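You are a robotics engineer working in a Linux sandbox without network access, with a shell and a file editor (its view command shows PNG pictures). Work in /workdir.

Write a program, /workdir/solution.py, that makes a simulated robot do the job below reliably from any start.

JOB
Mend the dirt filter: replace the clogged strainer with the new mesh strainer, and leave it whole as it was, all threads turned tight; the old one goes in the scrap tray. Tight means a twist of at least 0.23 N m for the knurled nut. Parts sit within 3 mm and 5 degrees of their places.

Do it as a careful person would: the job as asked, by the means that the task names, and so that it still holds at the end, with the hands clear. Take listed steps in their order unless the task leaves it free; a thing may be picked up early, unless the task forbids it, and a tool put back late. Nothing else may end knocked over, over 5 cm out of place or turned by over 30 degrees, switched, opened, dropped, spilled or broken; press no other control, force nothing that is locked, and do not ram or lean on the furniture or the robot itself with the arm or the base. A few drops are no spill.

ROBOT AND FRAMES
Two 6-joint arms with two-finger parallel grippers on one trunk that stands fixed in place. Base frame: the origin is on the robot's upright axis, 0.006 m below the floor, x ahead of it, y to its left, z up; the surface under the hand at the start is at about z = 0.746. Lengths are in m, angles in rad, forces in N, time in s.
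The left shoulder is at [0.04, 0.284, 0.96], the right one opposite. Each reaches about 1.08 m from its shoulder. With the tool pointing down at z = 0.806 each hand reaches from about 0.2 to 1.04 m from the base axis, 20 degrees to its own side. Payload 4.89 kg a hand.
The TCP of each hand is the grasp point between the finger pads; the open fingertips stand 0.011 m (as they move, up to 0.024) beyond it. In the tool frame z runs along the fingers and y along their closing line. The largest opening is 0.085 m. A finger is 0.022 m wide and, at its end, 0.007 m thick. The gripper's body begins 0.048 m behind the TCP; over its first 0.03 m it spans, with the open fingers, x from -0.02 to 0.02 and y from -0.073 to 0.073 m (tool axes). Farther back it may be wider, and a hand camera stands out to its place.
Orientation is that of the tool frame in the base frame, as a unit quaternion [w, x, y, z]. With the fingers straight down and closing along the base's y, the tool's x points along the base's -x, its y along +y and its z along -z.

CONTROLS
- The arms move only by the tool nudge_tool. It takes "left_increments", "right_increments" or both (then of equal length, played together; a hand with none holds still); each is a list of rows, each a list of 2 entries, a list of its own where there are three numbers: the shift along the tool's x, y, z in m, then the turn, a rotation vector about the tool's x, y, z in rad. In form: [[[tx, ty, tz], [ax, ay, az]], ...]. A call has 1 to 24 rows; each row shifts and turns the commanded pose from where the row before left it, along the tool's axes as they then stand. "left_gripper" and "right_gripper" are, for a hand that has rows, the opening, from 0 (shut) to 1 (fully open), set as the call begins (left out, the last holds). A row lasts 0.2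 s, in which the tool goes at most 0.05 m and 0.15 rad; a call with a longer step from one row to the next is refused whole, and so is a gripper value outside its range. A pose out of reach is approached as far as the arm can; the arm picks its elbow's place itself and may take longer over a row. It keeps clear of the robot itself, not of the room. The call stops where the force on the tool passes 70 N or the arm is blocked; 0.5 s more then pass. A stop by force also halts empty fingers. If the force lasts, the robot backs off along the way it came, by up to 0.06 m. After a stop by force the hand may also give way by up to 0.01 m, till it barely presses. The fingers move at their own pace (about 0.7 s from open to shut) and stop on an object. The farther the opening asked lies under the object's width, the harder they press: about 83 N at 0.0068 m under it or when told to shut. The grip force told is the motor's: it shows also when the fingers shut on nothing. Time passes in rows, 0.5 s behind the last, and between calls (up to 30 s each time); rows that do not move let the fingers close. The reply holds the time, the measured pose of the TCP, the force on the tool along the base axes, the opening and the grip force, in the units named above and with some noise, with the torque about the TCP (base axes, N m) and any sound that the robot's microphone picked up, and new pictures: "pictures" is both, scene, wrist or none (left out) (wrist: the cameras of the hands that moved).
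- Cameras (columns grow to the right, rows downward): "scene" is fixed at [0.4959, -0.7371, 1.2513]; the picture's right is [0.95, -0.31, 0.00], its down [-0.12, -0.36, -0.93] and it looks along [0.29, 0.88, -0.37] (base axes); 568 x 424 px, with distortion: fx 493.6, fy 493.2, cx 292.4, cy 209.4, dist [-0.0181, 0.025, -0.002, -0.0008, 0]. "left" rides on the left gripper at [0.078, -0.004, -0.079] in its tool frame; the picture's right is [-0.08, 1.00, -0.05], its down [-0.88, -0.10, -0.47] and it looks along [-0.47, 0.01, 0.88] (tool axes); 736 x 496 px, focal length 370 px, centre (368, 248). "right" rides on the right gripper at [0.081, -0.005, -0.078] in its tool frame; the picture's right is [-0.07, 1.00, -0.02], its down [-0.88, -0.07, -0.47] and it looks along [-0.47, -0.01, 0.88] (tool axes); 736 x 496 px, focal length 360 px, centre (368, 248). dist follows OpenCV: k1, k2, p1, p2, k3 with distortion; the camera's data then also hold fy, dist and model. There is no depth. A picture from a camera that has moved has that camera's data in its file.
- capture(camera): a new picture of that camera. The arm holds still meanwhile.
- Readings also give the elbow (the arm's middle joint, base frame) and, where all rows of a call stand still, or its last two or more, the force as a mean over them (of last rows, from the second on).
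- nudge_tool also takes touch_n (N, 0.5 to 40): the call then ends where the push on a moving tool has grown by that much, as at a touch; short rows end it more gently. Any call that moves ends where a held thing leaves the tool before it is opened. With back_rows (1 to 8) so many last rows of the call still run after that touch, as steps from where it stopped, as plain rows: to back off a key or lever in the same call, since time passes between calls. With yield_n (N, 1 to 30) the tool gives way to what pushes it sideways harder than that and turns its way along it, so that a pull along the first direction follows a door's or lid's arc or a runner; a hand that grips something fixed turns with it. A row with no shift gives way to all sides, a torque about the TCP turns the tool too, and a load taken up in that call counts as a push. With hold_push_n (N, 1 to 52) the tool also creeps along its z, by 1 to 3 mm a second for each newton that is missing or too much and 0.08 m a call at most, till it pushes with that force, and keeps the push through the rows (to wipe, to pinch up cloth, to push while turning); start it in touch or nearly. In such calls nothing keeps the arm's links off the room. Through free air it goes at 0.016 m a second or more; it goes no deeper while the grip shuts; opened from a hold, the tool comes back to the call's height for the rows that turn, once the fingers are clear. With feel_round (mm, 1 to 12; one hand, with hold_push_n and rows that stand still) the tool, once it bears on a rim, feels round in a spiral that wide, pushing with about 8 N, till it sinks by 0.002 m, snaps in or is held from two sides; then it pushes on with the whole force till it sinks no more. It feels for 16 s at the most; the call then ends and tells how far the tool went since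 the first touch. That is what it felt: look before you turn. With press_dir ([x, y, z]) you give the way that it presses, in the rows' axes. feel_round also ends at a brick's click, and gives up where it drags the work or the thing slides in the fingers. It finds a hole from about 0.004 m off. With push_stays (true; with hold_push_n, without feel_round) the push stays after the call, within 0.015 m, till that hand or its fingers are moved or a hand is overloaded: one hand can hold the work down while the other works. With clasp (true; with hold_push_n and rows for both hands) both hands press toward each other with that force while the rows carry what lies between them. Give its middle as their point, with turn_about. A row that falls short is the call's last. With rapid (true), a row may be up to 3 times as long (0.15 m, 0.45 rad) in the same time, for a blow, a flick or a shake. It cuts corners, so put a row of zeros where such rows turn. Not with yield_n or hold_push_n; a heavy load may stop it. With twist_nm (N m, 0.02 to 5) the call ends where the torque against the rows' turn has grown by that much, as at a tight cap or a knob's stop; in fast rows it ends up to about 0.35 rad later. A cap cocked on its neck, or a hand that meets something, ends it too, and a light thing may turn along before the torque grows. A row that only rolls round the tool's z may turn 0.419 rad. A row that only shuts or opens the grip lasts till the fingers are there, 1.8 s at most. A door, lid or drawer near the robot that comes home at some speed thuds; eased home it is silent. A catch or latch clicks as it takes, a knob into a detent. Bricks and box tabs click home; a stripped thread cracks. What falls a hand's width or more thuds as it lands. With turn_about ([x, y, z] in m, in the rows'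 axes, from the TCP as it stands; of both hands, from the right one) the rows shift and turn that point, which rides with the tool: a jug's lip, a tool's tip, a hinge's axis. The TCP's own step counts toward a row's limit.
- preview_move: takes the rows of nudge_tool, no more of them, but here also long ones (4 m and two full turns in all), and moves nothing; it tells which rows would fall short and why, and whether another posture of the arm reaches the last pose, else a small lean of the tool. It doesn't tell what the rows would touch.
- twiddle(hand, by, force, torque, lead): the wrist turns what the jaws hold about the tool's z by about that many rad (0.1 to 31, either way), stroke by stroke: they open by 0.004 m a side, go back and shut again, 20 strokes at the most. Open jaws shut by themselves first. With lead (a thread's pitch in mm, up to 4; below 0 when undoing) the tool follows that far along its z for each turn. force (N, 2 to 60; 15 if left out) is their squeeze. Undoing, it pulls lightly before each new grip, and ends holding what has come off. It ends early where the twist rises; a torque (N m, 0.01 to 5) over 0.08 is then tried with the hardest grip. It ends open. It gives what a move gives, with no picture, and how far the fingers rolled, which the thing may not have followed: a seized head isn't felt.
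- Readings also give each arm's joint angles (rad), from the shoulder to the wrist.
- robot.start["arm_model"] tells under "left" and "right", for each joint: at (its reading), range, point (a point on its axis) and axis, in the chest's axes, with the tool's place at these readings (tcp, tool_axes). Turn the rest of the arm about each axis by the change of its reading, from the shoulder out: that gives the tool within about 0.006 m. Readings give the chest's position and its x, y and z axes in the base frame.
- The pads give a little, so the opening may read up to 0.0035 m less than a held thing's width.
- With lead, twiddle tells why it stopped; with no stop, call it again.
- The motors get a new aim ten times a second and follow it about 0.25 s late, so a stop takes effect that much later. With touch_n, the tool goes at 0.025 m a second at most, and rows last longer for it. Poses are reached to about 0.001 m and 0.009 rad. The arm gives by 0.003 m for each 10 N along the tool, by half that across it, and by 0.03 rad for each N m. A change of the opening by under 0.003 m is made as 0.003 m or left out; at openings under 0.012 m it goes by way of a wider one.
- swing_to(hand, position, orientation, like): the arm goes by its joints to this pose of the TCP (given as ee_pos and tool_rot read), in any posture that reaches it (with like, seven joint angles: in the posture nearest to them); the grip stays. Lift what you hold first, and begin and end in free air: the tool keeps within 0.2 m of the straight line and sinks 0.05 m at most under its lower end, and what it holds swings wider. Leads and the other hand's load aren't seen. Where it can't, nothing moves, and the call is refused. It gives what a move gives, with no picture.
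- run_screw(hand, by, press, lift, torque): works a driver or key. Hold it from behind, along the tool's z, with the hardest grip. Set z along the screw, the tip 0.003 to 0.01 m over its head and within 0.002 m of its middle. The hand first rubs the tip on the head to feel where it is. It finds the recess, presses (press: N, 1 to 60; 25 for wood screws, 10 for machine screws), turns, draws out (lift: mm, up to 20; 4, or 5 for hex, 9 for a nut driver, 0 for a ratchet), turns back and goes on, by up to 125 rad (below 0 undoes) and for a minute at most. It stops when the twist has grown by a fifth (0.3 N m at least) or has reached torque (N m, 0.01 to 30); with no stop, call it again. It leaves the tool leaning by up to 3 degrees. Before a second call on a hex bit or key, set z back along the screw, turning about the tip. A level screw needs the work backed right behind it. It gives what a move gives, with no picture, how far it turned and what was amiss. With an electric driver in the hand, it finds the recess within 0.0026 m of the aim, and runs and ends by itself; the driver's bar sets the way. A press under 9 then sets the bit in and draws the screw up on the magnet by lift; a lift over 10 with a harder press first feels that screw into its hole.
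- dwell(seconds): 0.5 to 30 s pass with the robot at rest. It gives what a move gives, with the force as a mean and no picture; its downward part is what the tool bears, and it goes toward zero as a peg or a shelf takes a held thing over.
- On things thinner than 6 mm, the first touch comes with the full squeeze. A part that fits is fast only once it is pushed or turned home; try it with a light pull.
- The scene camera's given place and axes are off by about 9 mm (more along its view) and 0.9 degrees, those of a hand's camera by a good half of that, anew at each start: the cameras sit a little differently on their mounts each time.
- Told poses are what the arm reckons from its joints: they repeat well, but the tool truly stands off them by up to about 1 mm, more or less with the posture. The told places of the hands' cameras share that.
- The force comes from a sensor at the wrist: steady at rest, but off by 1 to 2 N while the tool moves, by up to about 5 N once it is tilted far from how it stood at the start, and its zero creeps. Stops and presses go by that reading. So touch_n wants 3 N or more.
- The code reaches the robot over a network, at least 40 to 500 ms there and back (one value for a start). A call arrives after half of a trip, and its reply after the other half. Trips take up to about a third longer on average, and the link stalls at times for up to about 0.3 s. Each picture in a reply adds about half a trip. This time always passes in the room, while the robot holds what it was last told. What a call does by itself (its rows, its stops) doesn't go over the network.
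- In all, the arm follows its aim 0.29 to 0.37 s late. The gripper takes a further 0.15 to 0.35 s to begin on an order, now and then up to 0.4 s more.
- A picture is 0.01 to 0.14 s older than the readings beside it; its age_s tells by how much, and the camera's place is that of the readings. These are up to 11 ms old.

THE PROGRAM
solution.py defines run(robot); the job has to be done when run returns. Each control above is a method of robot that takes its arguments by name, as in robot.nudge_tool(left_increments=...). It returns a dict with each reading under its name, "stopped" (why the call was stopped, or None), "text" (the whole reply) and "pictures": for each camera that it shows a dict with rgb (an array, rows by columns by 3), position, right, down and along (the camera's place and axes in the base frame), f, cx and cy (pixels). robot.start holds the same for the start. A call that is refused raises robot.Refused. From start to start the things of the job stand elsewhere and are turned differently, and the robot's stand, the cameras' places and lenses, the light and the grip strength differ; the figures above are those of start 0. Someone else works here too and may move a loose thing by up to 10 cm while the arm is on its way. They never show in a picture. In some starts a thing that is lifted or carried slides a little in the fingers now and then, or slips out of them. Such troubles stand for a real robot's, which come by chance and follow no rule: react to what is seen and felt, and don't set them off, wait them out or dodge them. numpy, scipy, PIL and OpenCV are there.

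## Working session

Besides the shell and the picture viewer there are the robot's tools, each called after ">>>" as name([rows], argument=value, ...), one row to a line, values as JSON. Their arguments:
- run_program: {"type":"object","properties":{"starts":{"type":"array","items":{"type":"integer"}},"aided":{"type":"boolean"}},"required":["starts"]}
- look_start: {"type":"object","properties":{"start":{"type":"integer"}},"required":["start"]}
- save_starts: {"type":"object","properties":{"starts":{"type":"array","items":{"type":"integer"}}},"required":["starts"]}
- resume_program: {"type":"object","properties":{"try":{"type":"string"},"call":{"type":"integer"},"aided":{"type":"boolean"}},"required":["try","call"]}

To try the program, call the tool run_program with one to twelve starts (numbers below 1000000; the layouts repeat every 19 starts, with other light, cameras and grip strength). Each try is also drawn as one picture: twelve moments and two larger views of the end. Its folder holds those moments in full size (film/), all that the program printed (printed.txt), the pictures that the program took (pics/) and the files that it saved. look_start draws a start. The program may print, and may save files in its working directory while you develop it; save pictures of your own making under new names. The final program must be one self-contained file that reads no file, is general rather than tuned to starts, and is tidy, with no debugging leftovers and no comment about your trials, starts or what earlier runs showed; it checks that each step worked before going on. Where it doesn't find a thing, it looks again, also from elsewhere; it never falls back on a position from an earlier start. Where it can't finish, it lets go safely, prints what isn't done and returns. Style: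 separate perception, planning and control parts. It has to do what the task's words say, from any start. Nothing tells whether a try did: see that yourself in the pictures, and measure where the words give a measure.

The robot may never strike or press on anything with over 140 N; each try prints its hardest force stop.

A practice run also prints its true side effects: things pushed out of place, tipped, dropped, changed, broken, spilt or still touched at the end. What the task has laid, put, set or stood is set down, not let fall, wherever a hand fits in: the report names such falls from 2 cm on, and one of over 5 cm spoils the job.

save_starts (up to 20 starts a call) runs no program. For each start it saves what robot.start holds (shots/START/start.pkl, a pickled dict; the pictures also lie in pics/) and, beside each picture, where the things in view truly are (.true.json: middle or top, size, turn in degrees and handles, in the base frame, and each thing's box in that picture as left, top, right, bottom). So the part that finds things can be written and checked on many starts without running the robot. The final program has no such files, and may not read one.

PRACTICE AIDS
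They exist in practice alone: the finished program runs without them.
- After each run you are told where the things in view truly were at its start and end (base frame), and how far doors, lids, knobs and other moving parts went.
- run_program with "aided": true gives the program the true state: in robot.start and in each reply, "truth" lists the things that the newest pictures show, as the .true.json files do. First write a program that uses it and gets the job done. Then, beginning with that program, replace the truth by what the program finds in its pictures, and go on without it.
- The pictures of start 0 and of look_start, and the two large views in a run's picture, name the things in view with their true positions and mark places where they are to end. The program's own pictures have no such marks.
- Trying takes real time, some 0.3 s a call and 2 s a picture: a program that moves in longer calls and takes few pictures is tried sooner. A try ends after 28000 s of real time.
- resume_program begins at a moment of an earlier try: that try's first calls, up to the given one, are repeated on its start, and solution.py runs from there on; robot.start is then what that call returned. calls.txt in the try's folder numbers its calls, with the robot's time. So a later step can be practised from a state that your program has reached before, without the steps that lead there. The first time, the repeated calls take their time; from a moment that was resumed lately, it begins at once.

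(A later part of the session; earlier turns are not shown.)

```bash
cd /workdir/dev && cat p5_job.py
```

```text
# ======================================================================================
# The job
# ======================================================================================

PITCH, THREAD = 0.0015, 0.007
STROKE = 2.8
TIGHT = 0.5
TRIES = 8


class Lost(Trouble):
    """A thing is nowhere to be seen, or cannot be got at."""


class Eyes:
    """Takes the hand camera to where it sees things, and keeps the world up to date."""

    def __init__(self, robot, arm, other):
        self.arm, self.mount = arm, Mount()
        views = [View(robot.start["pictures"][a.side], Mount(), a.pos, a.rot, a.gap) for a in (arm, other)]
        other.move(other.kin.base + [0.36, 0.16, 0.2], pointing_down(0.5))
        top, views = self.circle_nut(self.spot_filter(views))
        nut = SHAPES["nut"]
        scale = fit_place(nut, Place(top - nut.half * UP, UP), views[3:], (UP,), sized=True)[2]
        self.world = World(top - (SEAT["nut"] + 2 * nut.half) * scale * UP, scale)
        self.world.plate = find_plate(views, self.world.foot, scale)
        self.planner, self.nut_top = Planner(arm.kin, self.world), top[2]
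        DBG("scale", scale)
        views += self.look_over(self.world.foot)
        self.world.survey(views)
        self.search("new strainer", self.world.foot, views[-3:] + views[3:8])

    def spot_filter(self, views):
        """The nut's top, roughly, from the first pictures and as many more as it takes."""
        height = max(self.arm.pos[2], self.arm.kin.base[2] + 0.15)
        for x, y in ((0.55, -0.08), (0.68, -0.02), (0.6, -0.2), (0.5, 0.05), (0.72, -0.15), (0.55, 0.2), (0.6, -0.4)):
            self.arm.move(*within_reach(self.arm.kin, np.array([x, y, height]), pointing_down()), gap=JAW_MAX)
            views.append(self.arm.view(self.mount))
            top = find_nut_top(views)
            if top is not None:
                return top
        raise Lost("the filter is not to be seen")

    def circle_nut(self, top):
        """Look at the nut from all round and touch it, to learn just where it is and how the camera sits."""
        arm, heading, views = self.arm, self.arm.kin.heading(top), []
        for yaw, lean, sway, height in ((0, 0.35, 0, 0.09), (0, 0.1, 0.35, 0.06), (0, 0.1, -0.35, 0.06),
                                        (-2.6, 0, 0, 0.035), (-1.3, 0, 0, 0.035), (1.3, 0, 0, 0.035),
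                                        (2.6, 0, 0, 0.035), (0, 0, 0, 0.1), (0, 0, 0, 0.025)):
            rot = turn(level(heading) * sway) @ pointing_down(heading + yaw, lean)
            arm.move(*within_reach(arm.kin, top + height * UP, rot))
            views.append(arm.view(self.mount))
            if len(views) in (3, 9):
                top, miss = calibrate(self.mount, views, top)
        DBG("calib", top, miss, self.mount.error * 1000)
        if miss > 1.5:
            raise Lost("the views of the nut do not agree")
        arm.move(top + 0.04 * UP, gap=0.014)
        top, miss = calibrate(self.mount, views, at_height(top, arm.feel_height(top[2])), felt=True)
        DBG("calib", top, miss, list(self.mount.error.round(6)))
        return top, [view.anew() for view in views]

    def look_from(self, pose, gap=JAW_MAX):
        arm = self.arm
        way = self.planner.route((arm.aim, arm.aim_rot), pose, JAW_MAX)
        if way[0][0][2] > arm.aim[2] + 0.002:
            arm.move(*within_reach(arm.kin, *way[0]))
        arm.follow([within_reach(arm.kin, *pose) for pose in way[1:]], gap=gap)
        return arm.view(self.mount)

    def look_over(self, point):
        """Three views from high up, which between them show the table all round a point."""
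        across = level(self.planner.yaw + np.pi / 2)
        return [self.look_from(self.planner.outlook(point + side * across, 0.32, back=back))
                for side, back in ((0.13, 0.06), (0, 0.17), (-0.12, 0.0))]

    def look_round(self, point):
        """Three close views of a point from different sides."""
        return [self.look_from(self.planner.outlook(point, 0.13, yaw, 0.025)) for yaw in (2.1, -2.1, 0)]

    def search_stations(self, near):
        """Where to look for a thing: first near a point, then all over the table."""
        world = self.world
        ring = [world.foot + 0.3 * level(self.planner.yaw + a) for a in np.radians([180, -120, -60, 0, 60, 120])]
        return [near] + sorted(ring, key=lambda point: np.linalg.norm(point - near))

    def search(self, name, near, views=None):
        """Find a part whose place is not known, on the rod or on the table."""
        world = self.world
        world.loose.pop(name, None)
        for station in [near] * bool(views) + self.search_stations(near):
            views = views or self.look_over(station)
            world.survey(views)
            place, sure = world.find(name, views)
            DBG("search", name, place, sure)
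            views = None
            if sure > 0.2:
                place, sure = world.find(name, self.look_round(place.middle), place.middle)
                DBG("closer", name, place, sure, check=(name, place))
            if sure > FAIRLY_SURE:
                world.loose[name] = self.settled(name, place)
                return
        raise Lost(f"the {name} is not to be found")

    def settled(self, name, place):
        """The place with a part that is all but flat on the table taken as just so."""
        shape, axis = self.world.shape(name), place.axis
        if shape.reversible and axis[2] < 0:
            axis = -axis
        if abs(axis[2]) > 0.992 and place.middle[2] - shape.half < self.world.floor + 0.0025:
            return Place(at_height(place.middle, self.world.floor + shape.half), np.sign(axis[2]) * UP)
        return Place(place.middle, axis)

    def height_on_rod(self, name):
        """How far above its seat the part is on the rod, or None if it is not there."""
        world = self.world
        shape, seat = world.shape(name), world.seat(name)
        view = self.look_from((at_height(world.foot, world.rod_top + 0.03), pointing_down(self.planner.yaw)))
        place, sure = find_on_rod(shape, [view], seat, world.rod_top + 0.012 - seat.middle[2] - shape.half + 0.008)
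        DBG("on rod", name, (place.middle[2] - seat.middle[2]) * 1000, sure, check=(name, place))
        return place.middle[2] - seat.middle[2] if sure > FAIRLY_SURE else None

    def check_table(self):
        """Look over the table, and find again whatever is no longer where it was."""
        world = self.world
        gone = world.gone(self.look_from(self.planner.outlook(world.foot, 0.32, back=0.13)))
        if "leaflet" in gone:
            world.leaflet = find_leaflet(self.look_over(world.foot), world.grid) or world.leaflet
        if "tray" in gone or not world.tray:
            self.find_tray()
        for name in set(gone) & set(world.loose):
            self.search(name, world.loose[name].middle)
        if gone: DBG("gone", gone)

    def find_tray(self):
        world = self.world
        near, world.tray = world.tray.foot if world.tray else world.foot, None
        views = []
        for station in self.search_stations(near):
            views += self.look_over(station)
            world.survey(views)
            if world.tray:
                return
        raise Lost("the scrap tray is not to be found")


class Hands:
    """Picks parts up, carries them and sets them down."""

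    def __init__(self, arm, eyes):
        self.arm, self.eyes, self.world, self.planner = arm, eyes, eyes.world, eyes.planner
        self.held = self.hold = self.seen_hold = None

    def load_place(self):
        return self.hold.from_tool(self.arm.pos, self.arm.rot)

    def travel(self, pos, rot, gap=None):
        """Go to above a pose, as low as what stands about allows."""
        arm = self.arm
        load = hull_points(self.world.shape(self.held), self.hold) if self.held else None
        way = self.planner.route((arm.aim, arm.aim_rot), (pos, rot), max(arm.gap, gap or 0), load)
        step = 0.025 if self.held else 0.04
        if way[0][0][2] > arm.aim[2] + 0.001:
            arm.move(*way[0], step=step)
        arm.follow(way[1:], step, gap)

    def feel_table(self):
        """Touch the table, for its exact height and so the filter's size."""
        world, arm = self.world, self.arm
        spot = next(self.planner.free_spots("bowl", world.foot))
        self.travel(spot, pointing_down(self.planner.yaw), 0.014)
        floor = arm.feel_height(spot[2])
        world.set_floor(floor, (self.eyes.nut_top - floor) / (SEAT["nut"] + 2 * SHAPES["nut"].half))
        DBG("table", floor, spot[2], world.scale, world.tray, world.leaflet)

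    def close_on(self, name, place):
        self.arm.jaws(self.world.shape(name).width - 0.005)
        self.note_hold(name, place, (X, Y))

    def note_hold(self, name, place, shifts):
        """Check the width of what the fingers grip, and see how it sits in them."""
        arm, shape = self.arm, self.world.shape(name)
        view = arm.view(self.eyes.mount)
        if abs(arm.gap - shape.width) > 0.003 or arm.squeeze < 8:
            DBG("missed", name, arm.gap, arm.squeeze)
            arm.jaws(shape.width + 0.012)
            raise Trouble(f"the fingers missed the {name}")
        fitted, share, _ = fit_place(shape, place, [view], shifts, reaches=(6, 3, 2))
        place = fitted if share > FAIRLY_SURE else place
        self.held, self.hold = name, place.in_tool(arm.pos, arm.rot)
        self.seen_hold, _ = find_in_hand(shape, view, self.hold)
        self.world.lift(name)
        DBG("hold", name, self.hold.middle * 1000, round(share, 2), "seen", (self.seen_hold.middle - self.hold.middle) * 1000, self.seen_hold.axis[0], arm.gap, arm.squeeze, check=(name, place))

    def check_hold(self):
        """See whether the held part has slid or turned in the fingers, and allow for it."""
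        shape, view = self.world.shape(self.held), self.arm.view(self.eyes.mount)
        if self.arm.squeeze < 3:
            raise Slipped(f"the {self.held} is no longer in the fingers")
        seen, share = max((find_in_hand(shape, view, self.seen_hold, wide) for wide in (False, True)),
                          key=lambda fit: fit[1] + 0.05 * (np.linalg.norm(fit[0].middle - self.seen_hold.middle) < 5e-4))
        shift, tilt = seen.middle - self.seen_hold.middle, seen.axis - self.seen_hold.axis
        slid = np.linalg.norm(shift) > 0.0005 or np.linalg.norm(tilt) > 0.015
        if slid and share > 0.4:
            self.hold, self.seen_hold = Place(self.hold.middle + shift, unit(self.hold.axis + tilt)), seen
        DBG("SLID" if slid else "in hand", self.held, shift * 1000, np.degrees(np.linalg.norm(tilt)), share, check=(self.held, self.load_place()))
        return slid

    def take_from_rod(self, name, rot, lift=0.0):
        """Grip a part that is on the rod, this far above its seat."""
        place = Place(self.world.seat(name).middle + lift * UP, UP)
        grasp = self.planner.grasp_at(name, place, rot)
        self.travel(grasp.pos, grasp.rot, grasp.gap)
        if self.arm.move(grasp.pos, grasp.rot, step=0.005, touch_n=6):
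            raise Trouble(f"the hand met something on its way to the {name}")
        self.arm.move_exactly(grasp.pos, grasp.rot)
        self.close_on(name, place)

    def draw_off(self):
        """Lift the held part straight off the rod."""
        foot = self.load_place().middle[2] - self.world.shape(self.held).half
        self.arm.to_height(self.arm.pos[2] + self.world.rod_top + 0.007 - foot, step=0.012)

    def pick_up(self, name, grasp):
        """Grip a loose part, watching on the way down that it is still there."""
        arm, world = self.arm, self.world
        shape, place = world.shape(name), world.loose[name]
        hold = place.in_tool(grasp.pos, grasp.rot)
        self.travel(grasp.pos, grasp.rot, grasp.gap)
        over = place.middle[2] + shape.depth(-place.axis) + fingertip(grasp.gap) + 0.015
        for height in (min(over, arm.aim[2]), grasp.pos[2], grasp.pos[2]):
            views = world.unhidden([arm.view(self.eyes.mount)], place.middle, name)
            place, sure = find_shifted(shape, views, place)
            DBG("approach", name, sure, check=(name, place))
            pos = at_height(place.middle - grasp.rot @ hold.middle, height)
            if sure < FAIRLY_SURE or arm.move(pos, grasp.rot, step=0.005, touch_n=5):
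                self.eyes.search(name, world.loose[name].middle)
                raise Trouble(f"the {name} was not where it had been")
            world.loose[name] = place
        arm.move_exactly(pos, grasp.rot)
        self.close_on(name, place)

    def let_go(self):
        self.arm.jaws(self.arm.gap + 0.006)
        self.arm.jaws(self.arm.gap + 0.01)
        self.held = None

    def set_down(self, pose):
        """Carry the held part to a pose, lower it till it rests and let go."""
        arm, name = self.arm, self.held
        if pose is None:
            raise Lost(f"there is no room to set the {name} down")
        goal = self.hold.from_tool(*pose)
        self.travel(*pose)
        if self.check_hold():
            pose = carrying(self.hold, goal, pose[1])
        arm.move(pose[0] + 0.008 * UP, pose[1], step=0.02)
        touched = arm.move(pose[0] - 0.008 * UP, step=0.002, touch_n=4)
        place = self.load_place()
        DBG("set down", name, touched, (arm.pos - pose[0]) * 1000, place.middle)
        if not touched:
            raise Trouble(f"the {name} found nothing to rest on")
        self.let_go()
        self.world.loose[name] = Place(at_height(place.middle, goal.middle[2]), goal.axis)
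        arm.move(arm.aim - 0.03 * arm.aim_rot[:, 2], step=0.015)

    def park(self, axis=UP):
        self.set_down(self.planner.parking_pose(self.held, self.hold, self.load_place().middle, self.arm.aim_rot, axis))

    def put_on_rod(self, lift=0.0, slack=0.0015, like=None):
        """Thread the held part on the rod and push it down to this far above its seat."""
        arm, world, shape = self.arm, self.world, self.world.shape(self.held)
        home = world.seat(self.held).middle[2] + lift

        def pose(z):
            return carrying(self.hold, Place(at_height(world.foot, z), UP), arm.aim_rot if like is None else like)

        above = world.rod_top + shape.half + 0.007
        if np.linalg.norm((self.load_place().middle - world.foot)[:2]) > 0.004:
            self.travel(*pose(above))
            for _ in range(3):
                arm.move_exactly(*pose(above))
                if not self.check_hold():
                    break
            arm.move_exactly(*pose(above - 0.004))
        for attempt in range(6):
            touched = arm.to_height(pose(home - 0.004)[0][2], step=0.004, touch_n=7)
            short = self.load_place().middle[2] - home
            DBG("push", self.held, touched, round(short * 1000, 1), (self.load_place().middle - world.foot)[:2] * 1000, arm.force)
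            if short < slack:
                return
            if attempt % 2 == 0:
                arm.feel_down(8, 4)
            else:
                arm.to_height(arm.aim[2] + 0.004)
                self.check_hold()
                arm.move_exactly(*pose(self.load_place().middle[2]))
        raise Trouble(f"the {self.held} does not go down the rod")


class Job:
    """The steps of the repair, each tried again if it goes wrong."""

    def __init__(self, robot):
        self.robot, self.arm = robot, Arm(robot, "right")
        self.eyes = self.hands = self.world = self.planner = None

    def steps(self):
        yield "find the filter, the new strainer and the tray", None, self.look_about
        for name in ("nut", "ring", "bowl", "insert"):
            yield f"take the {name} off", name, self.take_off
        yield "put the clogged strainer in the scrap tray", "old strainer", self.scrap
        for name in ("new strainer", "insert", "bowl", "ring"):
            yield f"fit the {name}", name, self.fit
        yield "screw the nut on tight", "nut", self.screw_on

    def look_about(self, _):
        self.eyes = Eyes(self.robot, self.arm, Arm(self.robot, "left"))
        self.hands, self.world, self.planner = Hands(self.arm, self.eyes), self.eyes.world, self.eyes.planner
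        self.hands.feel_table()

    def persist(self, name, step):
        for attempt in range(TRIES if name else 1):
            try:
                if attempt:
                    self.recover(name)
                return step(name)
            except Lost:
                raise
            except Trouble as trouble:
                print(f"{trouble}")
        raise Lost("it went wrong too often")

    def recover(self, name):
        """Get back to an empty hand, with the part's place known."""
        hands, world = self.hands, self.world
        near = self.arm.pos
        if hands.held and self.arm.squeeze > 3:
            if np.linalg.norm((hands.load_place().middle - world.foot)[:2]) < 0.015:
                hands.draw_off()
            hands.park()
        hands.held = None
        if name not in world.loose and name not in world.stack:
            self.robot.dwell(seconds=3)
            if self.eyes.height_on_rod(name) is not None:
                world.stack.append(name)
            else:
                self.eyes.search(name, near)

    def height_on_rod(self, name):
        lift = self.eyes.height_on_rod(name)
        if lift is None:
            self.world.lift(name)
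            raise Trouble(f"the {name} is not to be seen on the rod")
        return lift

    def take_off(self, name):
        if name not in self.world.stack:
            self.stand_up(name)
            return
        self.eyes.check_table()
        lift = self.height_on_rod(name)
        if name == "ring" and abs(lift) < 0.004:
            self.world.scale += lift / (SEAT[name] + 2 * SHAPES[name].half)
            lift = 0.0
        if name == "nut":
            self.unscrew(lift)
        else:
            self.hands.take_from_rod(name, pointing_down(self.planner.yaw), lift)
        self.hands.draw_off()
        self.hands.park()

    def scrap(self, name):
        world, planner, hands = self.world, self.planner, self.hands
        self.eyes.check_table()

        def suits_tray(place, grasp):
            return planner.tray_pose(name, place.in_tool(grasp.pos, grasp.rot), grasp.rot)

        if name in world.stack:
            lift, seat = self.height_on_rod(name), world.seat(name)
            rots = [pointing_down(planner.yaw, lean) for lean in (0, 0.15, 0.3, 0.45)]
            rots = [rot for rot in rots if suits_tray(seat, planner.grasp_at(name, seat, rot))] + rots
            hands.take_from_rod(name, rots[0], lift)
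            hands.draw_off()
        else:
            grasps = planner.grasps(name, world.loose[name], spread(0.75, 0.15))
            grasp = next((grasp for grasp in grasps if suits_tray(world.loose[name], grasp)), None)
            if grasp is None:
                raise Lost(f"no grasp gets the {name} to the tray")
            hands.pick_up(name, grasp)
        hands.set_down(planner.tray_pose(name, hands.hold, self.arm.aim_rot))
        place = world.loose.pop(name)
        self.eyes.find_tray()
        view = self.eyes.look_from(planner.outlook(place.middle, 0.16))
        place, sure = find_shifted(world.shape(name), [view], place)
        world.loose[name] = place
        DBG("in tray", sure, world.tray.away(place.middle), check=(name, place))
        if sure < FAIRLY_SURE:
            self.eyes.search(name, place.middle)
        if world.tray.away(world.loose[name].middle) > -0.012:
            raise Trouble(f"the {name} is not in the tray")

    def stand_up(self, name):
        """See to it that a loose part stands upright where the hand can take it from straight above."""
        world, planner = self.world, self.planner
        for _ in range(4):
            place = world.loose[name]
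            if place.tilt < 0.01 and world.plate.away(place.middle) > 0 and planner.grasps(name, place):
                return
            raise Lost("fallen")

    def fetch(self, name):
        self.eyes.check_table()
        self.stand_up(name)
        self.hands.pick_up(name, self.planner.grasps(name, self.world.loose[name])[0])

    def fit(self, name):
        if name in self.world.stack:
            self.hands.take_from_rod(name, pointing_down(self.planner.yaw), self.height_on_rod(name))
        else:
            self.fetch(name)
        self.hands.put_on_rod()
        self.hands.let_go()
        self.world.stack.append(name)
        if abs(self.height_on_rod(name)) > 0.002:
            raise Trouble(f"the {name} is not down on its seat")

    def grip_nut(self, lift, roll, squeeze):
        """Take a fresh grip on the nut, this far above its seat, with the wrist at this roll."""
        arm, shape = self.arm, self.world.shape("nut")
        pos = self.world.seat("nut").middle + (max(lift, 0.0015) + self.planner.grip_height("nut")) * UP
        rot = arm.kin.posture(pos, -UP)[0] @ turn(UP * roll)
        arm.jaws(shape.width + 0.012)
        arm.roll_to(roll)
        arm.move_exactly(pos, rot)
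        arm.jaws(shape.width - squeeze)

    def nut_is_fast(self):
        """Pull lightly to feel whether the thread holds the nut."""
        return self.arm.to_height(self.arm.pos[2] + 0.008, step=0.001, touch_n=7)

    def unscrew(self, lift):
        arm, world = self.arm, self.world
        pitch, free = PITCH * world.scale, THREAD * world.scale
        for stroke in range(14):
            self.grip_nut(lift, STROKE, 0.005 if stroke else 0.008)
            rise = np.clip(free - lift, 0, pitch * STROKE / np.pi)
            arm.screw(world.foot, -2 * STROKE, rise * np.pi / STROKE)
            lift += rise
            DBG("unscrew", lift, arm.force, arm.torque[2], arm.gap)
            if lift > free - pitch / 4:
                self.hands.note_hold("nut", Place(world.seat("nut").middle + lift * UP, UP), (UP,))
                if not self.nut_is_fast():
                    return
                self.hands.held = None
                world.stack.append("nut")
        raise Trouble("the nut does not come off")

    def start_thread(self):
        """Set the nut on the rod and turn it till the thread holds it. Gives its height above its seat."""
        arm, world, hands = self.arm, self.world, self.hands
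        self.fetch("nut")
        seat = world.seat("nut")
        like = arm.kin.posture(seat.middle, -UP)[0] @ turn(-UP * STROKE)
        hands.put_on_rod(THREAD * world.scale, 0.002, like)
        arm.to_height(arm.pos[2] - 0.0015)
        arm.screw(world.foot, 2 * STROKE, PITCH * world.scale, twist_nm=0.3)
        lift = hands.load_place().middle[2] - seat.middle[2]
        DBG("thread", lift, arm.roll_now(), arm.force)
        if not self.nut_is_fast():
            raise Trouble("the nut's thread has not caught")
        hands.let_go()
        world.stack.append("nut")
        return lift

    def tighten(self, lift):
        """Turn the nut by small steps with a hard grip. Gives the twist that it then bears at rest."""
        arm = self.arm
        self.grip_nut(lift, 0.0, 0.008)
        arm.rest()
        idle = max(arm.torque[2], -0.05)
        for _ in range(30):
            arm.screw(self.world.foot, 0.012, 0.0)
            if arm.torque[2] - idle >= TIGHT:
                arm.rest()
                if arm.torque[2] - idle >= TIGHT:
                    break
        DBG("tighten", _, idle, arm.torque)
        return arm.torque[2] - idle

    def screw_on(self, name):
        arm, world = self.arm, self.world
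        lift = self.height_on_rod(name) if name in world.stack else self.start_thread()
        twist = 0.0
        for _ in range(14):
            self.grip_nut(lift, -STROKE, 0.004)
            start = arm.pos[2]
            stopped = arm.screw(world.foot, 2 * STROKE, PITCH * world.scale, 0.125 if lift > 0.003 else 0.07, twist_nm=0.2)
            lift += arm.pos[2] - start
            DBG("stroke", round(lift * 1000, 1), stopped, arm.roll_now(), arm.force, arm.torque[2])
            if stopped or lift < -0.001:
                twist = self.tighten(lift)
                if twist > 0.8 * TIGHT:
                    break
        arm.jaws(world.shape(name).width + 0.012)
        if twist < 0.8 * TIGHT:
            raise Trouble("the nut does not come tight")
        if self.height_on_rod(name) > 0.002:
            self.unscrew(lift)
            raise Trouble("the nut binds above its seat")
        print(f"The nut is on its seat and bore {twist:.2f} N m.")

    def withdraw(self):
        """Set down what is still held, open the hand and take it out of the way."""
        arm = self.arm
        if self.hands and self.hands.held and arm.squeeze > 3:
            arm.to_height(self.world.floor, step=0.005, touch_n=5)
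        arm.jaws(arm.gap + 0.015)
        if self.planner:
            self.eyes.look_from(self.planner.outlook(self.world.foot, 0.34, back=0.2))


def run(robot):
    job = Job(robot)
    steps = list(job.steps())
    try:
        while steps:
            job.persist(*steps[0][1:])
            steps.pop(0)
        print("The filter is mended.")
    except (Trouble, robot.Refused) as trouble:
        print(f"Stopped: {trouble}. Not done: {'; '.join(step[0] for step in steps)}.")
    try:
        job.withdraw()
    except (Trouble, robot.Refused) as trouble:
        print(f"The hand could not be withdrawn: {trouble}.")
```

```bash
cd /workdir/dev && cat debug.py lg.sh load.py lib.py t2.py x_show.py x_e.py; ls ../runs ../ ../shots | head -100; nproc; free -g
```

```text
import pickle as _pk, time as _time
class _Spy:
    """dev only: logs truth and saves pictures with the tool pose"""
    def __init__(s, robot):
        s.r=robot; s.start=dict(robot.start); s.Refused=robot.Refused; s.n=0; s.T={}; s.log=[]
        if 'right_ee_pos' not in s.start or 'arm_model' not in s.start:
            s.start.update({k:v for k,v in robot.dwell(seconds=0.5).items() if k!='pictures'}); s.start.setdefault('arm_model',_ARM_MODEL)
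        s.last=s.start; s.upd(s.start)
    def upd(s,r):
        for t in r.get('truth') or []:
            if 'centre' in t: s.T[t['name']]=t
    def nudge_tool(s,**k):
        r=s.r.nudge_tool(**k); s.last=r; s.n+=1
        st=r['stopped'] or ''
        if r.get('heard') or (st and 'as was asked' not in st and 'amount asked' not in st) or 'out of reach' in r['text']:
            DBG('  !! call',r['right_ee_pos'],st[:90],r.get('heard'),[l[:200] for l in r['text'].split('\n') if 'out of reach' in l])
        s.log.append('%d t%.1f p%s f%s tz%s gap%s %s %s | %s'%(s.n,r['time'],r['right_ee_pos'],r['right_force'],r['right_torque'][2],r['right_finger_gap'],r['right_grip_force'],{a:(b if 'incr' not in a else len(b)) for a,b in k.items()},st[:70]))
        return r
    def dwell(s,**k):
        s.n+=1; s.last=s.r.dwell(**k); return s.last
    def capture(s,**k):
        r=s.r.capture(**k); s.n+=1; s.upd(r)
        p=dict(r['pictures'][k['camera']]); p['rgb']=cv2.imencode('.png',p['rgb'])[1]
        _pk.dump(dict(cam=k['camera'],pic=p,last={a:b for a,b in s.last.items() if a.startswith('right') or a=='time'},truth=dict(s.T),seen=[t['name'] for t in r.get('truth') or []]),open('cap_%04d.pkl'%s.n,'wb'))
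        return r
_NAMES={'nut':'knurled nut','ring':'magnet ring','bowl':'filter bowl','insert':'swirl insert','old strainer':'clogged strainer','new strainer':'mesh strainer'}
def DBG(*a,check=None,quiet=None):
    if quiet: SPY.log[-1]=SPY.log[-1].replace(' | ',quiet+' | '); return
    t=' '.join(('%.4g'%x if isinstance(x,float) else str(x.round(1 if abs(x).max()>1.5 else 4)) if isinstance(x,np.ndarray) else str(x)) for x in a)
    if check and check[1] is not None and _NAMES[check[0]] in SPY.T:
        T=SPY.T[_NAMES[check[0]]]; t+='  ERR %s tilt %.0f/%s'%(((check[1].middle-T['centre'])*1000).round(1),np.degrees(check[1].tilt),T['tilt'])
    t='[%d %.0fs] '%(SPY.n,SPY.last['time'])+t
    SPY.log.append('## '+t); open('dbg.txt','a').write(t+'\n')
_run=run
def run(robot):
    global SPY
    np.set_printoptions(suppress=True,precision=4,linewidth=200)
    SPY=_Spy(robot)
    try: _run(SPY)
    finally: open('log.txt','w').write('\n'.join(SPY.log))
_ARM_MODEL= {'left': {'at': [0.14713, -0.02059, 0.00017, 1.63799, 1.61443, 1.56416, 0.15219], 'range': [[-2.96706, 2.96706], [-1.65806, 1.95477], [0.0, 0.0], [0.03491, 2.86234], [-1.15192, 4.76475], [-2.96706, 2.96706], [-3.05433, 3.05433]], 'point': [[0.06, 0.42, 0.0], [0.0398, 0.2835, 0.0], [0.0398, 0.2835, 0.0], [0.0503, 0.4144, 0.4249], [0.4377, 0.357, 0.4066], [0.4191, 0.2314, 0.4066], [0.5176, 0.2161, 0.3063]], 'axis': [[0.0, 0.0, -1.0], [0.1465, 0.9892, 0.0], [0.0, 0.0, 0.0], [0.1465, 0.9892, 0.0], [-0.1465, -0.9892, 0.0], [0.9892, -0.1465, -0.003], [0.004, 0.0061, 1.0]], 'slides': [False, False, False, False, False, False, False], 'tcp': [0.517, 0.2152, 0.1643], 'tool_axes': [[-1.0, -0.0051, 0.004], [-0.0051, 1.0, -0.0061], [-0.004, -0.0061, -1.0]]}, 'right': {'at': [0.00855, 0.13998, 0.0, 1.39557, 1.53694, 1.56957, 0.00942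], 'range': [[-2.96706, 2.96706], [-1.65806, 1.95477], [0.0, 0.0], [0.03491, 2.86234], [-1.15192, 4.76475], [-2.96706, 2.96706], [-3.05433, 3.05433]], 'point': [[0.06, -0.42, 0.0], [0.0588, -0.282, 0.0], [0.0588, -0.282, 0.0], [0.1192, -0.4125, 0.4208], [0.511, -0.4091, 0.4346], [0.5099, -0.2821, 0.4346], [0.61, -0.2811, 0.3348]], 'axis': [[0.0, 0.0, 1.0], [-0.0086, 1.0, 0.0], [0.0, 0.0, 0.0], [-0.0086, 1.0, 0.0], [0.0086, -1.0, 0.0], [-1.0, -0.0086, -0.0013], [0.0013, 0.0013, -1.0]], 'slides': [False, False, False, False, False, False, False], 'tcp': [0.6102, -0.281, 0.1927], 'tool_axes': [[-1.0, 0.0009, -0.0013], [0.0009, 1.0, 0.0013], [0.0013, 0.0013, -1.0]]}}
#!/bin/bash
# lg.sh run a b
awk -v a=$2 -v b=$3 '($1+0)>=a && ($1+0)<=b' /workdir/runs/$1/log.txt | sed "s/'right_increments'/n/; s/'left_increments'/L/; s/'right_gripper': \(....\)[0-9]*/g \1/" | cut -c1-170
import pickle,glob,cv2,numpy as np
from scipy.spatial.transform import Rotation
def load(f):
    d=pickle.load(open(f,'rb')); d['pic']['rgb']=cv2.imdecode(d['pic']['rgb'],cv2.IMREAD_COLOR); d['file']=f
    l=d['last']; d['pos']=np.array(l['right_ee_pos']); d['rot']=Rotation.from_quat(np.roll(l['right_tool_rot'],-1)).as_matrix(); d['gap']=l['right_finger_gap']
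    return d
def caps(run): return [load(f) for f in sorted(glob.glob(f'/workdir/runs/{run}/cap_*.pkl'))]
def sheet(ims,cols,out,sc=1.0):
    ims=[cv2.resize(i,None,fx=sc,fy=sc,interpolation=cv2.INTER_AREA if sc<1 else cv2.INTER_CUBIC) for i in ims]
    h=max(i.shape[0] for i in ims); w=max(i.shape[1] for i in ims)
    M=np.zeros((-(-len(ims)//cols)*h,cols*w,3),np.uint8)
    for k,i in enumerate(ims): M[k//cols*h:k//cols*h+i.shape[0],k%cols*w:k%cols*w+i.shape[1]]=i if i.ndim==3 else i[...,None]
    cv2.imwrite('/workdir/pics/'+out,M[...,::-1])
import glob,os
from load import *
for f in ['p1_model.py','p2a_view.py','p2b_scene.py','kin.py','p3_plan.py']:
    if os.path.exists('/workdir/dev/'+f): exec(compile(open('/workdir/dev/'+f).read(),'/workdir/dev/'+f,'exec'))
np.set_printoptions(suppress=True,precision=4,linewidth=200)
def mk(d,m): return View(d['pic'],m,d['pos'],d['rot'],d['gap'])
def draw(v,items,raw,sc=2):
    im=cv2.resize((raw*(0.6+0.4*v.clear[...,None])+(1-v.clear[...,None])*[0,40,0]).astype(np.uint8),None,fx=sc,fy=sc,interpolation=cv2.INTER_CUBIC)
    for sh,pl in items:
        p,n,k=visible_edges(sh,pl,v)
        for q,kk in zip(v.project(p),k): cv2.circle(im,tuple(((q+0.5)*sc-0.5).round().astype(int).tolist()),1,[(0,255,0),(0,255,255),(255,0,255)][kk],-1)
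    return im
import re
NAMES={'nut':'knurled nut','ring':'magnet ring','bowl':'filter bowl','insert':'swirl insert','old strainer':'clogged strainer','new strainer':'mesh strainer'}
class Run:
    def __init__(s,run):
        s.run=run; s.dbg=open(f'/workdir/runs/{run}/dbg.txt').read().split('\n')
        l=[x for x in s.dbg if 'calib' in x][1]
        s.m=Mount(); s.m.set(np.array([float(x) for x in re.findall(r'float64\((.*?)\)',l)]))
        top=np.array(re.findall(r'calib \[(.*?)\]',l)[0].split(),float)
        t=[x for x in s.dbg if '] table' in x][0].split()
        s.w=World(at_height(top,float(t[3])),float(t[5]))
        s.ns=[int(f[-8:-4]) for f in sorted(glob.glob(f'/workdir/runs/{run}/cap_*.pkl'))]
    def d(s,n): return load(f'/workdir/runs/{s.run}/cap_{n:04d}.pkl')
    def v(s,n):
        d=s.d(n); v=mk(d,s.m); v.d=d; return v
def crop(v,items,centre,half=90,sc=3):
    im=draw(v,items,v.d['pic']['rgb'],sc); c=(v.project(centre)*sc).astype(int)+half*sc
    im=cv2.copyMakeBorder(im,*[half*sc]*4,cv2.BORDER_CONSTANT); c=np.clip(c,half*sc,np.array(im.shape[1::-1])-half*sc)
    return im[c[1]-half*sc:c[1]+half*sc,c[0]-half*sc:c[0]+half*sc]
from lib import *
import sys
R=Run('018_start21'); w=R.w
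def after(n,k=3): return [x for x in R.ns if x>n][:k]
sets={'nut':after(120),'ring':after(154),'bowl':after(208)+[380,383],'insert':after(245)+[347,350,353],'old strainer':after(279),'new strainer':after(43)+[311,314,317]}
ims=[]
for name in sys.argv[1:]:
    ns=sets[name]
    vs=[R.v(n) for n in ns]; sh=w.shape(name)
    c=np.array(vs[-1].d['truth'][NAMES[name]]['centre'])
    pl=Place(at_height(c,w.floor+sh.half+(0.004 if name=='old strainer' else 0)),UP)
    pl,share,_=fit_place(sh,pl,vs)
    p3,s3,size=fit_place(sh,pl,vs,(X,Y,UP),sized=True)
    print(name,'share %.2f'%share,'look %.2f'%looks_right(sh,pl,vs),'free',(p3.middle-pl.middle)*1000,'%.2f %.3f'%(s3,size),'single',[tuple(((v.rot.T@(fit_place(sh,pl,[v])[0].middle-pl.middle))*1000).round(1).tolist()[:2]) for v in vs])
    G={}
    for v in vs:
        m=EdgeMatch(sh,pl,v,3); mm=-m.misses(pl.middle)*np.linalg.norm(v.eye-pl.middle)/v.focal[0]*1000
        for s,k,e,su in zip(m.spokes,m.kinds,mm,m.sure):
            r=round(np.hypot(*s[:2])/w.scale*1000,1); z=round((s[2]+sh.half)/w.scale*1000,1)
            if not np.any(np.abs(sh.drums[:,1:]-s[2])<1e-6): z='side'
            G.setdefault((r,str(z),int(k)),[]).append((e,su))
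    for k,a in sorted(G.items()):
        a=np.array(a); print('   r%.1f z%s kind%d'%k,len(a),'med %.2f iqr %.2f sure %.2f'%(np.median(a[:,0]),np.subtract(*np.percentile(a[:,0],[75,25])),a[:,1].mean()))
    for v in (vs[0],vs[-1]):
        h=int(v.focal[0]*max(sh.half,sh.radius)*1.5/np.linalg.norm(v.eye-pl.middle)); ims.append(cv2.resize(crop(v,[(sh,pl)],pl.middle,h,5),(500,500)))
sheet(ims,3,'a.png')

FAIRLY_SURE, CERTAIN = 0.12, 0.4
_park = Hands.set_down
def _show(self, pose):
    self.arm.view(self.eyes.mount)
    _park(self,pose)
    self.eyes.look_round(self.hold.from_tool(*pose).middle)
Hands.set_down=_show
def _ch(self):
    self.arm.view(self.eyes.mount); DBG('inhand',check=(self.held,self.load_place())); return False
Hands.check_hold=_ch

def st(tag,arm,names):
    SPY.capture(camera='right'); SPY.capture(camera='scene')
    print(tag,arm.force,arm.torque,[(SPY.T[n]['centre'][2],SPY.T[n]['tilt']) for n in names if n in SPY.T],SPY.last.get('heard') or '')
def run(robot):
    arm=Arm(robot,'right'); p,r=arm.pos+0.0005*UP,arm.rot
    ring=arm.gap>0.05
    names=('magnet ring','filter bowl') if ring else ('swirl insert','clogged strainer')
    if not ring: arm.jaws(0.04)
    r=turn_to_down(r[:,2])@r; arm.move_exactly(p,r)
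    arm.jaws(0.032 if ring else 0.019)
    q=p+0.005*UP; arm.move(q); st('up',arm,names)
    c=q-(0.018 if ring else 0.026)*UP
    for a in (0.04,-0.04,0.04,-0.04,0.06,-0.06,0.06,-0.06,0):
        T=turn(r[:,0]*a)
        arm.move(c+T@(q-c),T@r); st('tilt %.3f'%a,arm,names)
    arm.move(p+0.014*UP,r,step=0.004); st('  12',arm,names)
../:
__pycache__
dev
mont.py
pics
runs
shots
solution.py
start0
summ.py

../runs:
002_start0
003_start0
004_start0
005_start0
006_start0
007_start0
008_start0
009_start0
010_start0
011_start0
012_start0
013_start0
014_start28
014_start30
014_start31
014_start32
014_start34
014_start36
015_start21
016_start21
017_start21
018_start21
018_start22
019_start22
020_start22
021_start22
022_start22
023_start21
024_start21
025_start21
026_start21
027_start22
028_start21
029_start22
030_start21

../shots:
0
1
10
11
12
13
14
15
16
17
18
19
2
3
4
5
6
7
8
9
2
               total        used        free      shared  buff/cache   available
Mem:               3           0           3           0           0           3
Swap:              0           0           0
```

```bash
cd /workdir && ls runs/018_start21 | head -20; ls runs/018_start21/film; cat runs/018_start21/dbg.txt | cut -c1-200; cat runs/018_start21/printed.txt
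```

```text
calls.txt
cap_0004.pkl
cap_0007.pkl
cap_0010.pkl
cap_0013.pkl
cap_0016.pkl
cap_0019.pkl
cap_0022.pkl
cap_0025.pkl
cap_0028.pkl
cap_0031.pkl
cap_0037.pkl
cap_0040.pkl
cap_0043.pkl
cap_0046.pkl
cap_0050.pkl
cap_0053.pkl
cap_0060.pkl
cap_0063.pkl
cap_0102.pkl
00_0s.png
01_27s.png
02_66s.png
03_105s.png
04_134s.png
05_199s.png
06_253s.png
07_360s.png
08_448s.png
09_556s.png
10_768s.png
11_850s.png
[31 48s] calib [ 0.6324 -0.093   0.9181] 0.1878 [-7.2  1.4 -4.7 -7.9  6.5  8.9]
[34 55s] calib [ 0.6324 -0.093   0.9184] 0.1772 [np.float64(-0.007108), np.float64(0.001705), np.float64(-0.004558), np.float64(-0.006835), np.float64(0.005613), np.float64(0.00862)]
[34 55s] scale 1.066
[43 67s] search new strainer Place(middle=array([ 0.5159, -0.2371,  0.7819]), axis=array([0., 0., 1.])) 0.5649511
[53 94s] closer new strainer Place(middle=array([ 0.5149, -0.2376,  0.7816]), axis=array([0.0045, 0.0054, 1.    ])) 0.52592677  ERR [-0.1 -0.6 -0.4] tilt 0/0
[56 109s] table 0.751 0.7499 1.059 Block(foot=array([0.6274, 0.1345, 0.751 ]), heading=np.float64(1.5707963267948966), half=array([0.0725, 0.055 ]), height=0.03, rounding=0.0) Block(foot=array([ 0.956
[63 118s] on rod nut 0.4286 0.75  ERR [-0.6  0.   1.4] tilt 0/0
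[72 139s] unscrew 0.001845 [ 0.8 -0.3  4.3] -0.03 0.0328
[81 161s] unscrew 0.003261 [ 2.3 -1.7  2.3] -0.04 0.0337
[88 181s] unscrew 0.004678 [3.  1.4 1.3] -0.03 0.034
[94 199s] unscrew 0.006094 [ 0.5 -0.8  2.9] -0.04 0.0337
[100 218s] unscrew 0.007416 [ 0.  -0.2  2.6] -0.04 0.0331
[102 219s] hold nut [-0.2  0.2 19.5] 0.86 seen [-0.7583 -0.1414  0.794 ] 0.03024 0.0331 50.7  ERR [-0.6  0.   0.8] tilt 0/0
[109 240s] unscrew 0.007416 [ 0.1 -0.1  2.8] -0.02 0.0337
[111 241s] hold nut [-0.5  0.3 19.4] 0.66 seen [-1.0474 -0.3894  1.1122] 0.03797 0.0337 59.3  ERR [-0.6  0.   0.9] tilt 0/0
[118 251s] inhand  ERR [-0.7  0.4  1.1] tilt 0/0
[120 255s] set down nut True [ 0.4  1.6 -0.5] [ 0.5077 -0.0913  0.759 ]
[140 287s] on rod ring 0.2722 0.29597297  ERR [-0.6  0.   1.3] tilt 0/0
[146 295s] hold ring [ 0.3 -0.8 18.2] 0.37 seen [-1.3  0.7  1.8] 0.001234 0.0439 52.3  ERR [-0.6 -0.6  1.3] tilt 0/0
[152 303s] inhand  ERR [-0.  -0.9  1.7] tilt 0/0
[154 307s] set down ring True [ 0.3551  0.4481 -0.0395] [ 0.7627 -0.1025  0.7584]
[174 342s] on rod bowl -2.967 0.7877779  ERR [-0.6  0.  -1.7] tilt 0/0
[183 354s] hold bowl [-1.2  0.3 38.7] 0.61 seen [-0.6344 -0.126   0.6162] 0.002561 0.0592 53  ERR [ 0.3  0.3 -1.7] tilt 0/0
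[184 357s]   !! call [0.6323, -0.0932, 0.9903] stopped in row 10 (right hand): the held thing left the tool; the commanded pose is now th None []
[188 363s] on rod bowl -3.613 0.77975965  ERR [ 0.4  1.  -2.3] tilt 0/0
[194 371s] on rod bowl -3.728 0.78222865  ERR [ 0.4  1.  -2.4] tilt 0/0
[200 380s] hold bowl [-0.8 -0.1 38. ] 0.67 seen [-0.19    0.0193 -0.0252] 0.006852 0.0592 53.3  ERR [ 0.9  0.2 -2.4] tilt 0/0
[206 390s] inhand  ERR [ 1.4  0.6 -2.9] tilt 0/0
[208 394s] set down bowl True [-0.   0.4 -3.6] [ 0.6724 -0.2625  0.792 ]
[228 430s] on rod insert 0.05208 0.68832386  ERR [-0.6  0.   0.8] tilt 0/0
[237 440s] hold insert [-0.  -0.2 24.2] 0.65 seen [ 0.3544 -0.0834 -1.0892] 0.0912 0.0256 53.5  ERR [0.5 0.2 0.8] tilt 0/0
[243 450s] inhand  ERR [-0.1 -0.7  1.5] tilt 0/0
[245 453s] set down insert True [0.2437 0.3725 0.0317] [0.5076 0.0074 0.7627]
[265 488s] on rod old strainer -0.5434 0.87495124  ERR [-0.6  0.   1. ] tilt 0/0
[271 496s] hold old strainer [-0.1 -0.2 41.9] 0.35 seen [-0.2697 -0.0668 -0.0662] 0.02949 0.0376 43.9  ERR [-0.8 -0.1  1. ] tilt 0/0
[277 506s] inhand  ERR [-0.7 -0.2  1.1] tilt 0/0
[279 510s] set down old strainer True [0.1909 0.3462 0.1587] [0.6275 0.1349 0.787 ]
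[305 552s] in tray 0.95238096 -0.05536  ERR [-0.3  0.   0.8] tilt 0/0
[311 561s] approach new strainer 0.49695638  ERR [-0.5 -0.4  0.8] tilt 0/0
[314 564s] approach new strainer 0.31911483  ERR [-0.5 -0.4  0.8] tilt 0/0
[317 568s] approach new strainer 0.44206426  ERR [-1.1 -1.   0.8] tilt 0/0
[324 575s] hold new strainer [-0.4 -0.4 41.9] 0.74 seen [-0.7386  0.0545  0.0219] 0.02885 0.038 57.7  ERR [-0.5 -0.8  0.8] tilt 0/0
[329 583s] inhand  ERR [-1.3 -0.7  0.8] tilt 0/0
[335 595s] push new strainer True 0.1 [ 0.0438 -0.0518] [ 0.3 -0.3  0.9]
[341 602s] on rod new strainer 1.211 0.55827963  ERR [-0.6 -1.   2.8] tilt 0/0
[347 611s] approach insert 0.63503647  ERR [-0.2 -0.3  1.7] tilt 0/0
[350 616s] approach insert 0.6041984  ERR [-0.2 -0.6  1.7] tilt 0/0
[353 620s] approach insert 0.6273432  ERR [-0.1 -0.6  1.7] tilt 0/0
[358 625s] hold insert [ 0.6 -0.4 23.9] 0.66 seen [-0.4779 -0.0214 -0.3455] 0.07399 0.0252 58.8  ERR [-0.2 -0.1  1.7] tilt 0/0
[366 636s] inhand  ERR [-0.3 -0.2  1.2] tilt 0/0
[368 641s] push insert True -0.2 [-0.1141 -0.801 ] [ 0.7 -0.4  0.9]
[374 648s] on rod insert 0.6412 0.69703364  ERR [-0.6  0.   1.4] tilt 0/0
[380 658s] approach bowl 0.49365833  ERR [ 0.1 -0.1  1.6] tilt 0/0
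[383 660s] approach bowl 0.52610373  ERR [-0.  -0.3  1.6] tilt 0/0
[386 664s] approach bowl 0.57728577  ERR [2.  0.7 1.6] tilt 0/0
[394 673s] hold bowl [-0.5  0.1 37.7] 0.52 seen [ 0.3507 -0.1812 -0.3383] 0.01195 0.0592 53.5  ERR [2.2 0.5 1.6] tilt 0/0
[399 681s] inhand  ERR [1.7 0.6 1.5] tilt 0/0
[404 691s] push bowl True 30.3 [ 0.5204 -0.1486] [ 2.1  0.7 -0.9]
[405 697s]   !! call [0.6334, -0.0925, 0.88] stopped in row 3 (right hand): it sank and bears again, or is held from two sides; the com None []
[406 698s] push bowl True -0 [1.3949 0.6633] [ 1.  -0.7  0.9]
[412 705s] on rod bowl -4.097 0.8188143  ERR [ 0.4  0.  -2.8] tilt 0/0
[415 707s] on rod bowl -4.01 0.8512143  ERR [ 0.4  0.  -2.7] tilt 0/0
[423 718s] hold bowl [-1.2 -0.2 37.9] 0.57 seen [-0.159   0.0254 -0.4762] 0.01183 0.0592 53.2  ERR [ 1.1  0.2 -2.7] tilt 0/0
[424 719s] push bowl False -4 [0.7142 0.1344] [ 0.57 -0.4  -0.07]
[430 726s] on rod bowl -4.03 0.82678944  ERR [ 0.4  0.  -2.7] tilt 0/0
[433 728s] on rod bowl -3.976 0.8097774  ERR [ 0.4  0.  -2.7] tilt 0/0
[439 736s] hold bowl [-0.7 -0.  38.8] 0.63 seen [-0.1383 -0.0151 -0.1507] 0.009233 0.0592 52.9  ERR [ 0.9  0.2 -2.7] tilt 0/0
[440 738s] push bowl False -4 [0.6875 0.1536] [ 0.9 -0.8 -0.1]
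[446 745s] on rod bowl -3.964 0.8022712  ERR [ 0.4  0.  -2.7] tilt 0/0
[449 747s] on rod bowl -3.849 0.82035685  ERR [ 0.4  0.  -2.6] tilt 0/0
[455 756s] hold bowl [-0.3 -0.1 38.7] 0.61 seen [-0.2128  0.0119 -0.2588] 0.01088 0.0592 52.7  ERR [ 0.9  0.  -2.6] tilt 0/0
[456 757s] push bowl False -3.8 [ 0.5568 -0.036 ] [ 1.2 -0.6 -0.2]
[462 763s] on rod bowl -3.944 0.8181379  ERR [ 0.4  0.  -2.7] tilt 0/0
[465 766s] on rod bowl -3.957 0.8214286  ERR [ 0.4  0.  -2.7] tilt 0/0
[471 774s] hold bowl [-0.7  0.  38.5] 0.65 seen [-0.2951  0.0229 -0.0193] 0.01175 0.0592 53.1  ERR [ 1.1 -0.2 -2.7] tilt 0/0
[472 776s] push bowl False -3.6 [ 0.7509 -0.1939] [ 0.9 -0.4 -0.6]
[478 782s] on rod bowl -3.929 0.81721705  ERR [ 0.4  0.  -2.6] tilt 0/0
[481 784s] on rod bowl -3.901 0.8275044  ERR [ 0.4  0.  -2.6] tilt 0/0
[490 796s] hold bowl [-1.6  0.1 39.1] 0.69 seen [ 0.1234 -0.0008 -0.4065] 0.004385 0.0592 53.4  ERR [ 1.4  0.2 -2.6] tilt 0/0
[491 797s] push bowl False -3.9 [1.0838 1.2219] [ 0.7 -0.8 -0.3]
[497 804s] on rod bowl -2.96 0.60801536  ERR [ 0.4 -1.  -1.7] tilt 0/0
[500 807s] on rod bowl -2.884 0.61917317  ERR [ 0.4 -1.  -1.6] tilt 0/0
[507 816s] hold bowl [-1.   0.2 38.2] 0.63 seen [-0.6571 -0.0417  0.6993] 0.006466 0.0592 53.8  ERR [ 1.   0.3 -1.6] tilt 0/0
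[508 817s] push bowl False -2.9 [0.5139 0.3291] [ 1.3 -0.1  2.3]
[514 824s] on rod bowl -3.461 0.83808607  ERR [ 0.4  0.  -2.2] tilt 0/0
[517 827s] on rod bowl -0.7632 0.6994751  ERR [0.4 0.  0.5] tilt 0/0
[523 835s] hold bowl [-0.  -0.2 38.7] 0.61 seen [ 0.1743 -0.0982 -0.8626] 0.01667 0.0592 53  ERR [ 0.5 -0.1  0.5] tilt 0/0
[524 837s] push bowl True -0.8 [ 0.1216 -0.1735] [1.  0.1 0.4]
[530 844s] on rod bowl -3.111 0.71604496  ERR [ 0.4  0.  -1.8] tilt 0/0
the part slipped out of the fingers
the bowl is not down on its seat
the bowl is not down on its seat
the bowl is not down on its seat
the bowl is not down on its seat
the bowl is not down on its seat
the bowl is not down on its seat
the bowl is not down on its seat
the bowl is not down on its seat
Stopped: it went wrong too often. Not done: fit the bowl; fit the ring; screw the nut on tight.
```

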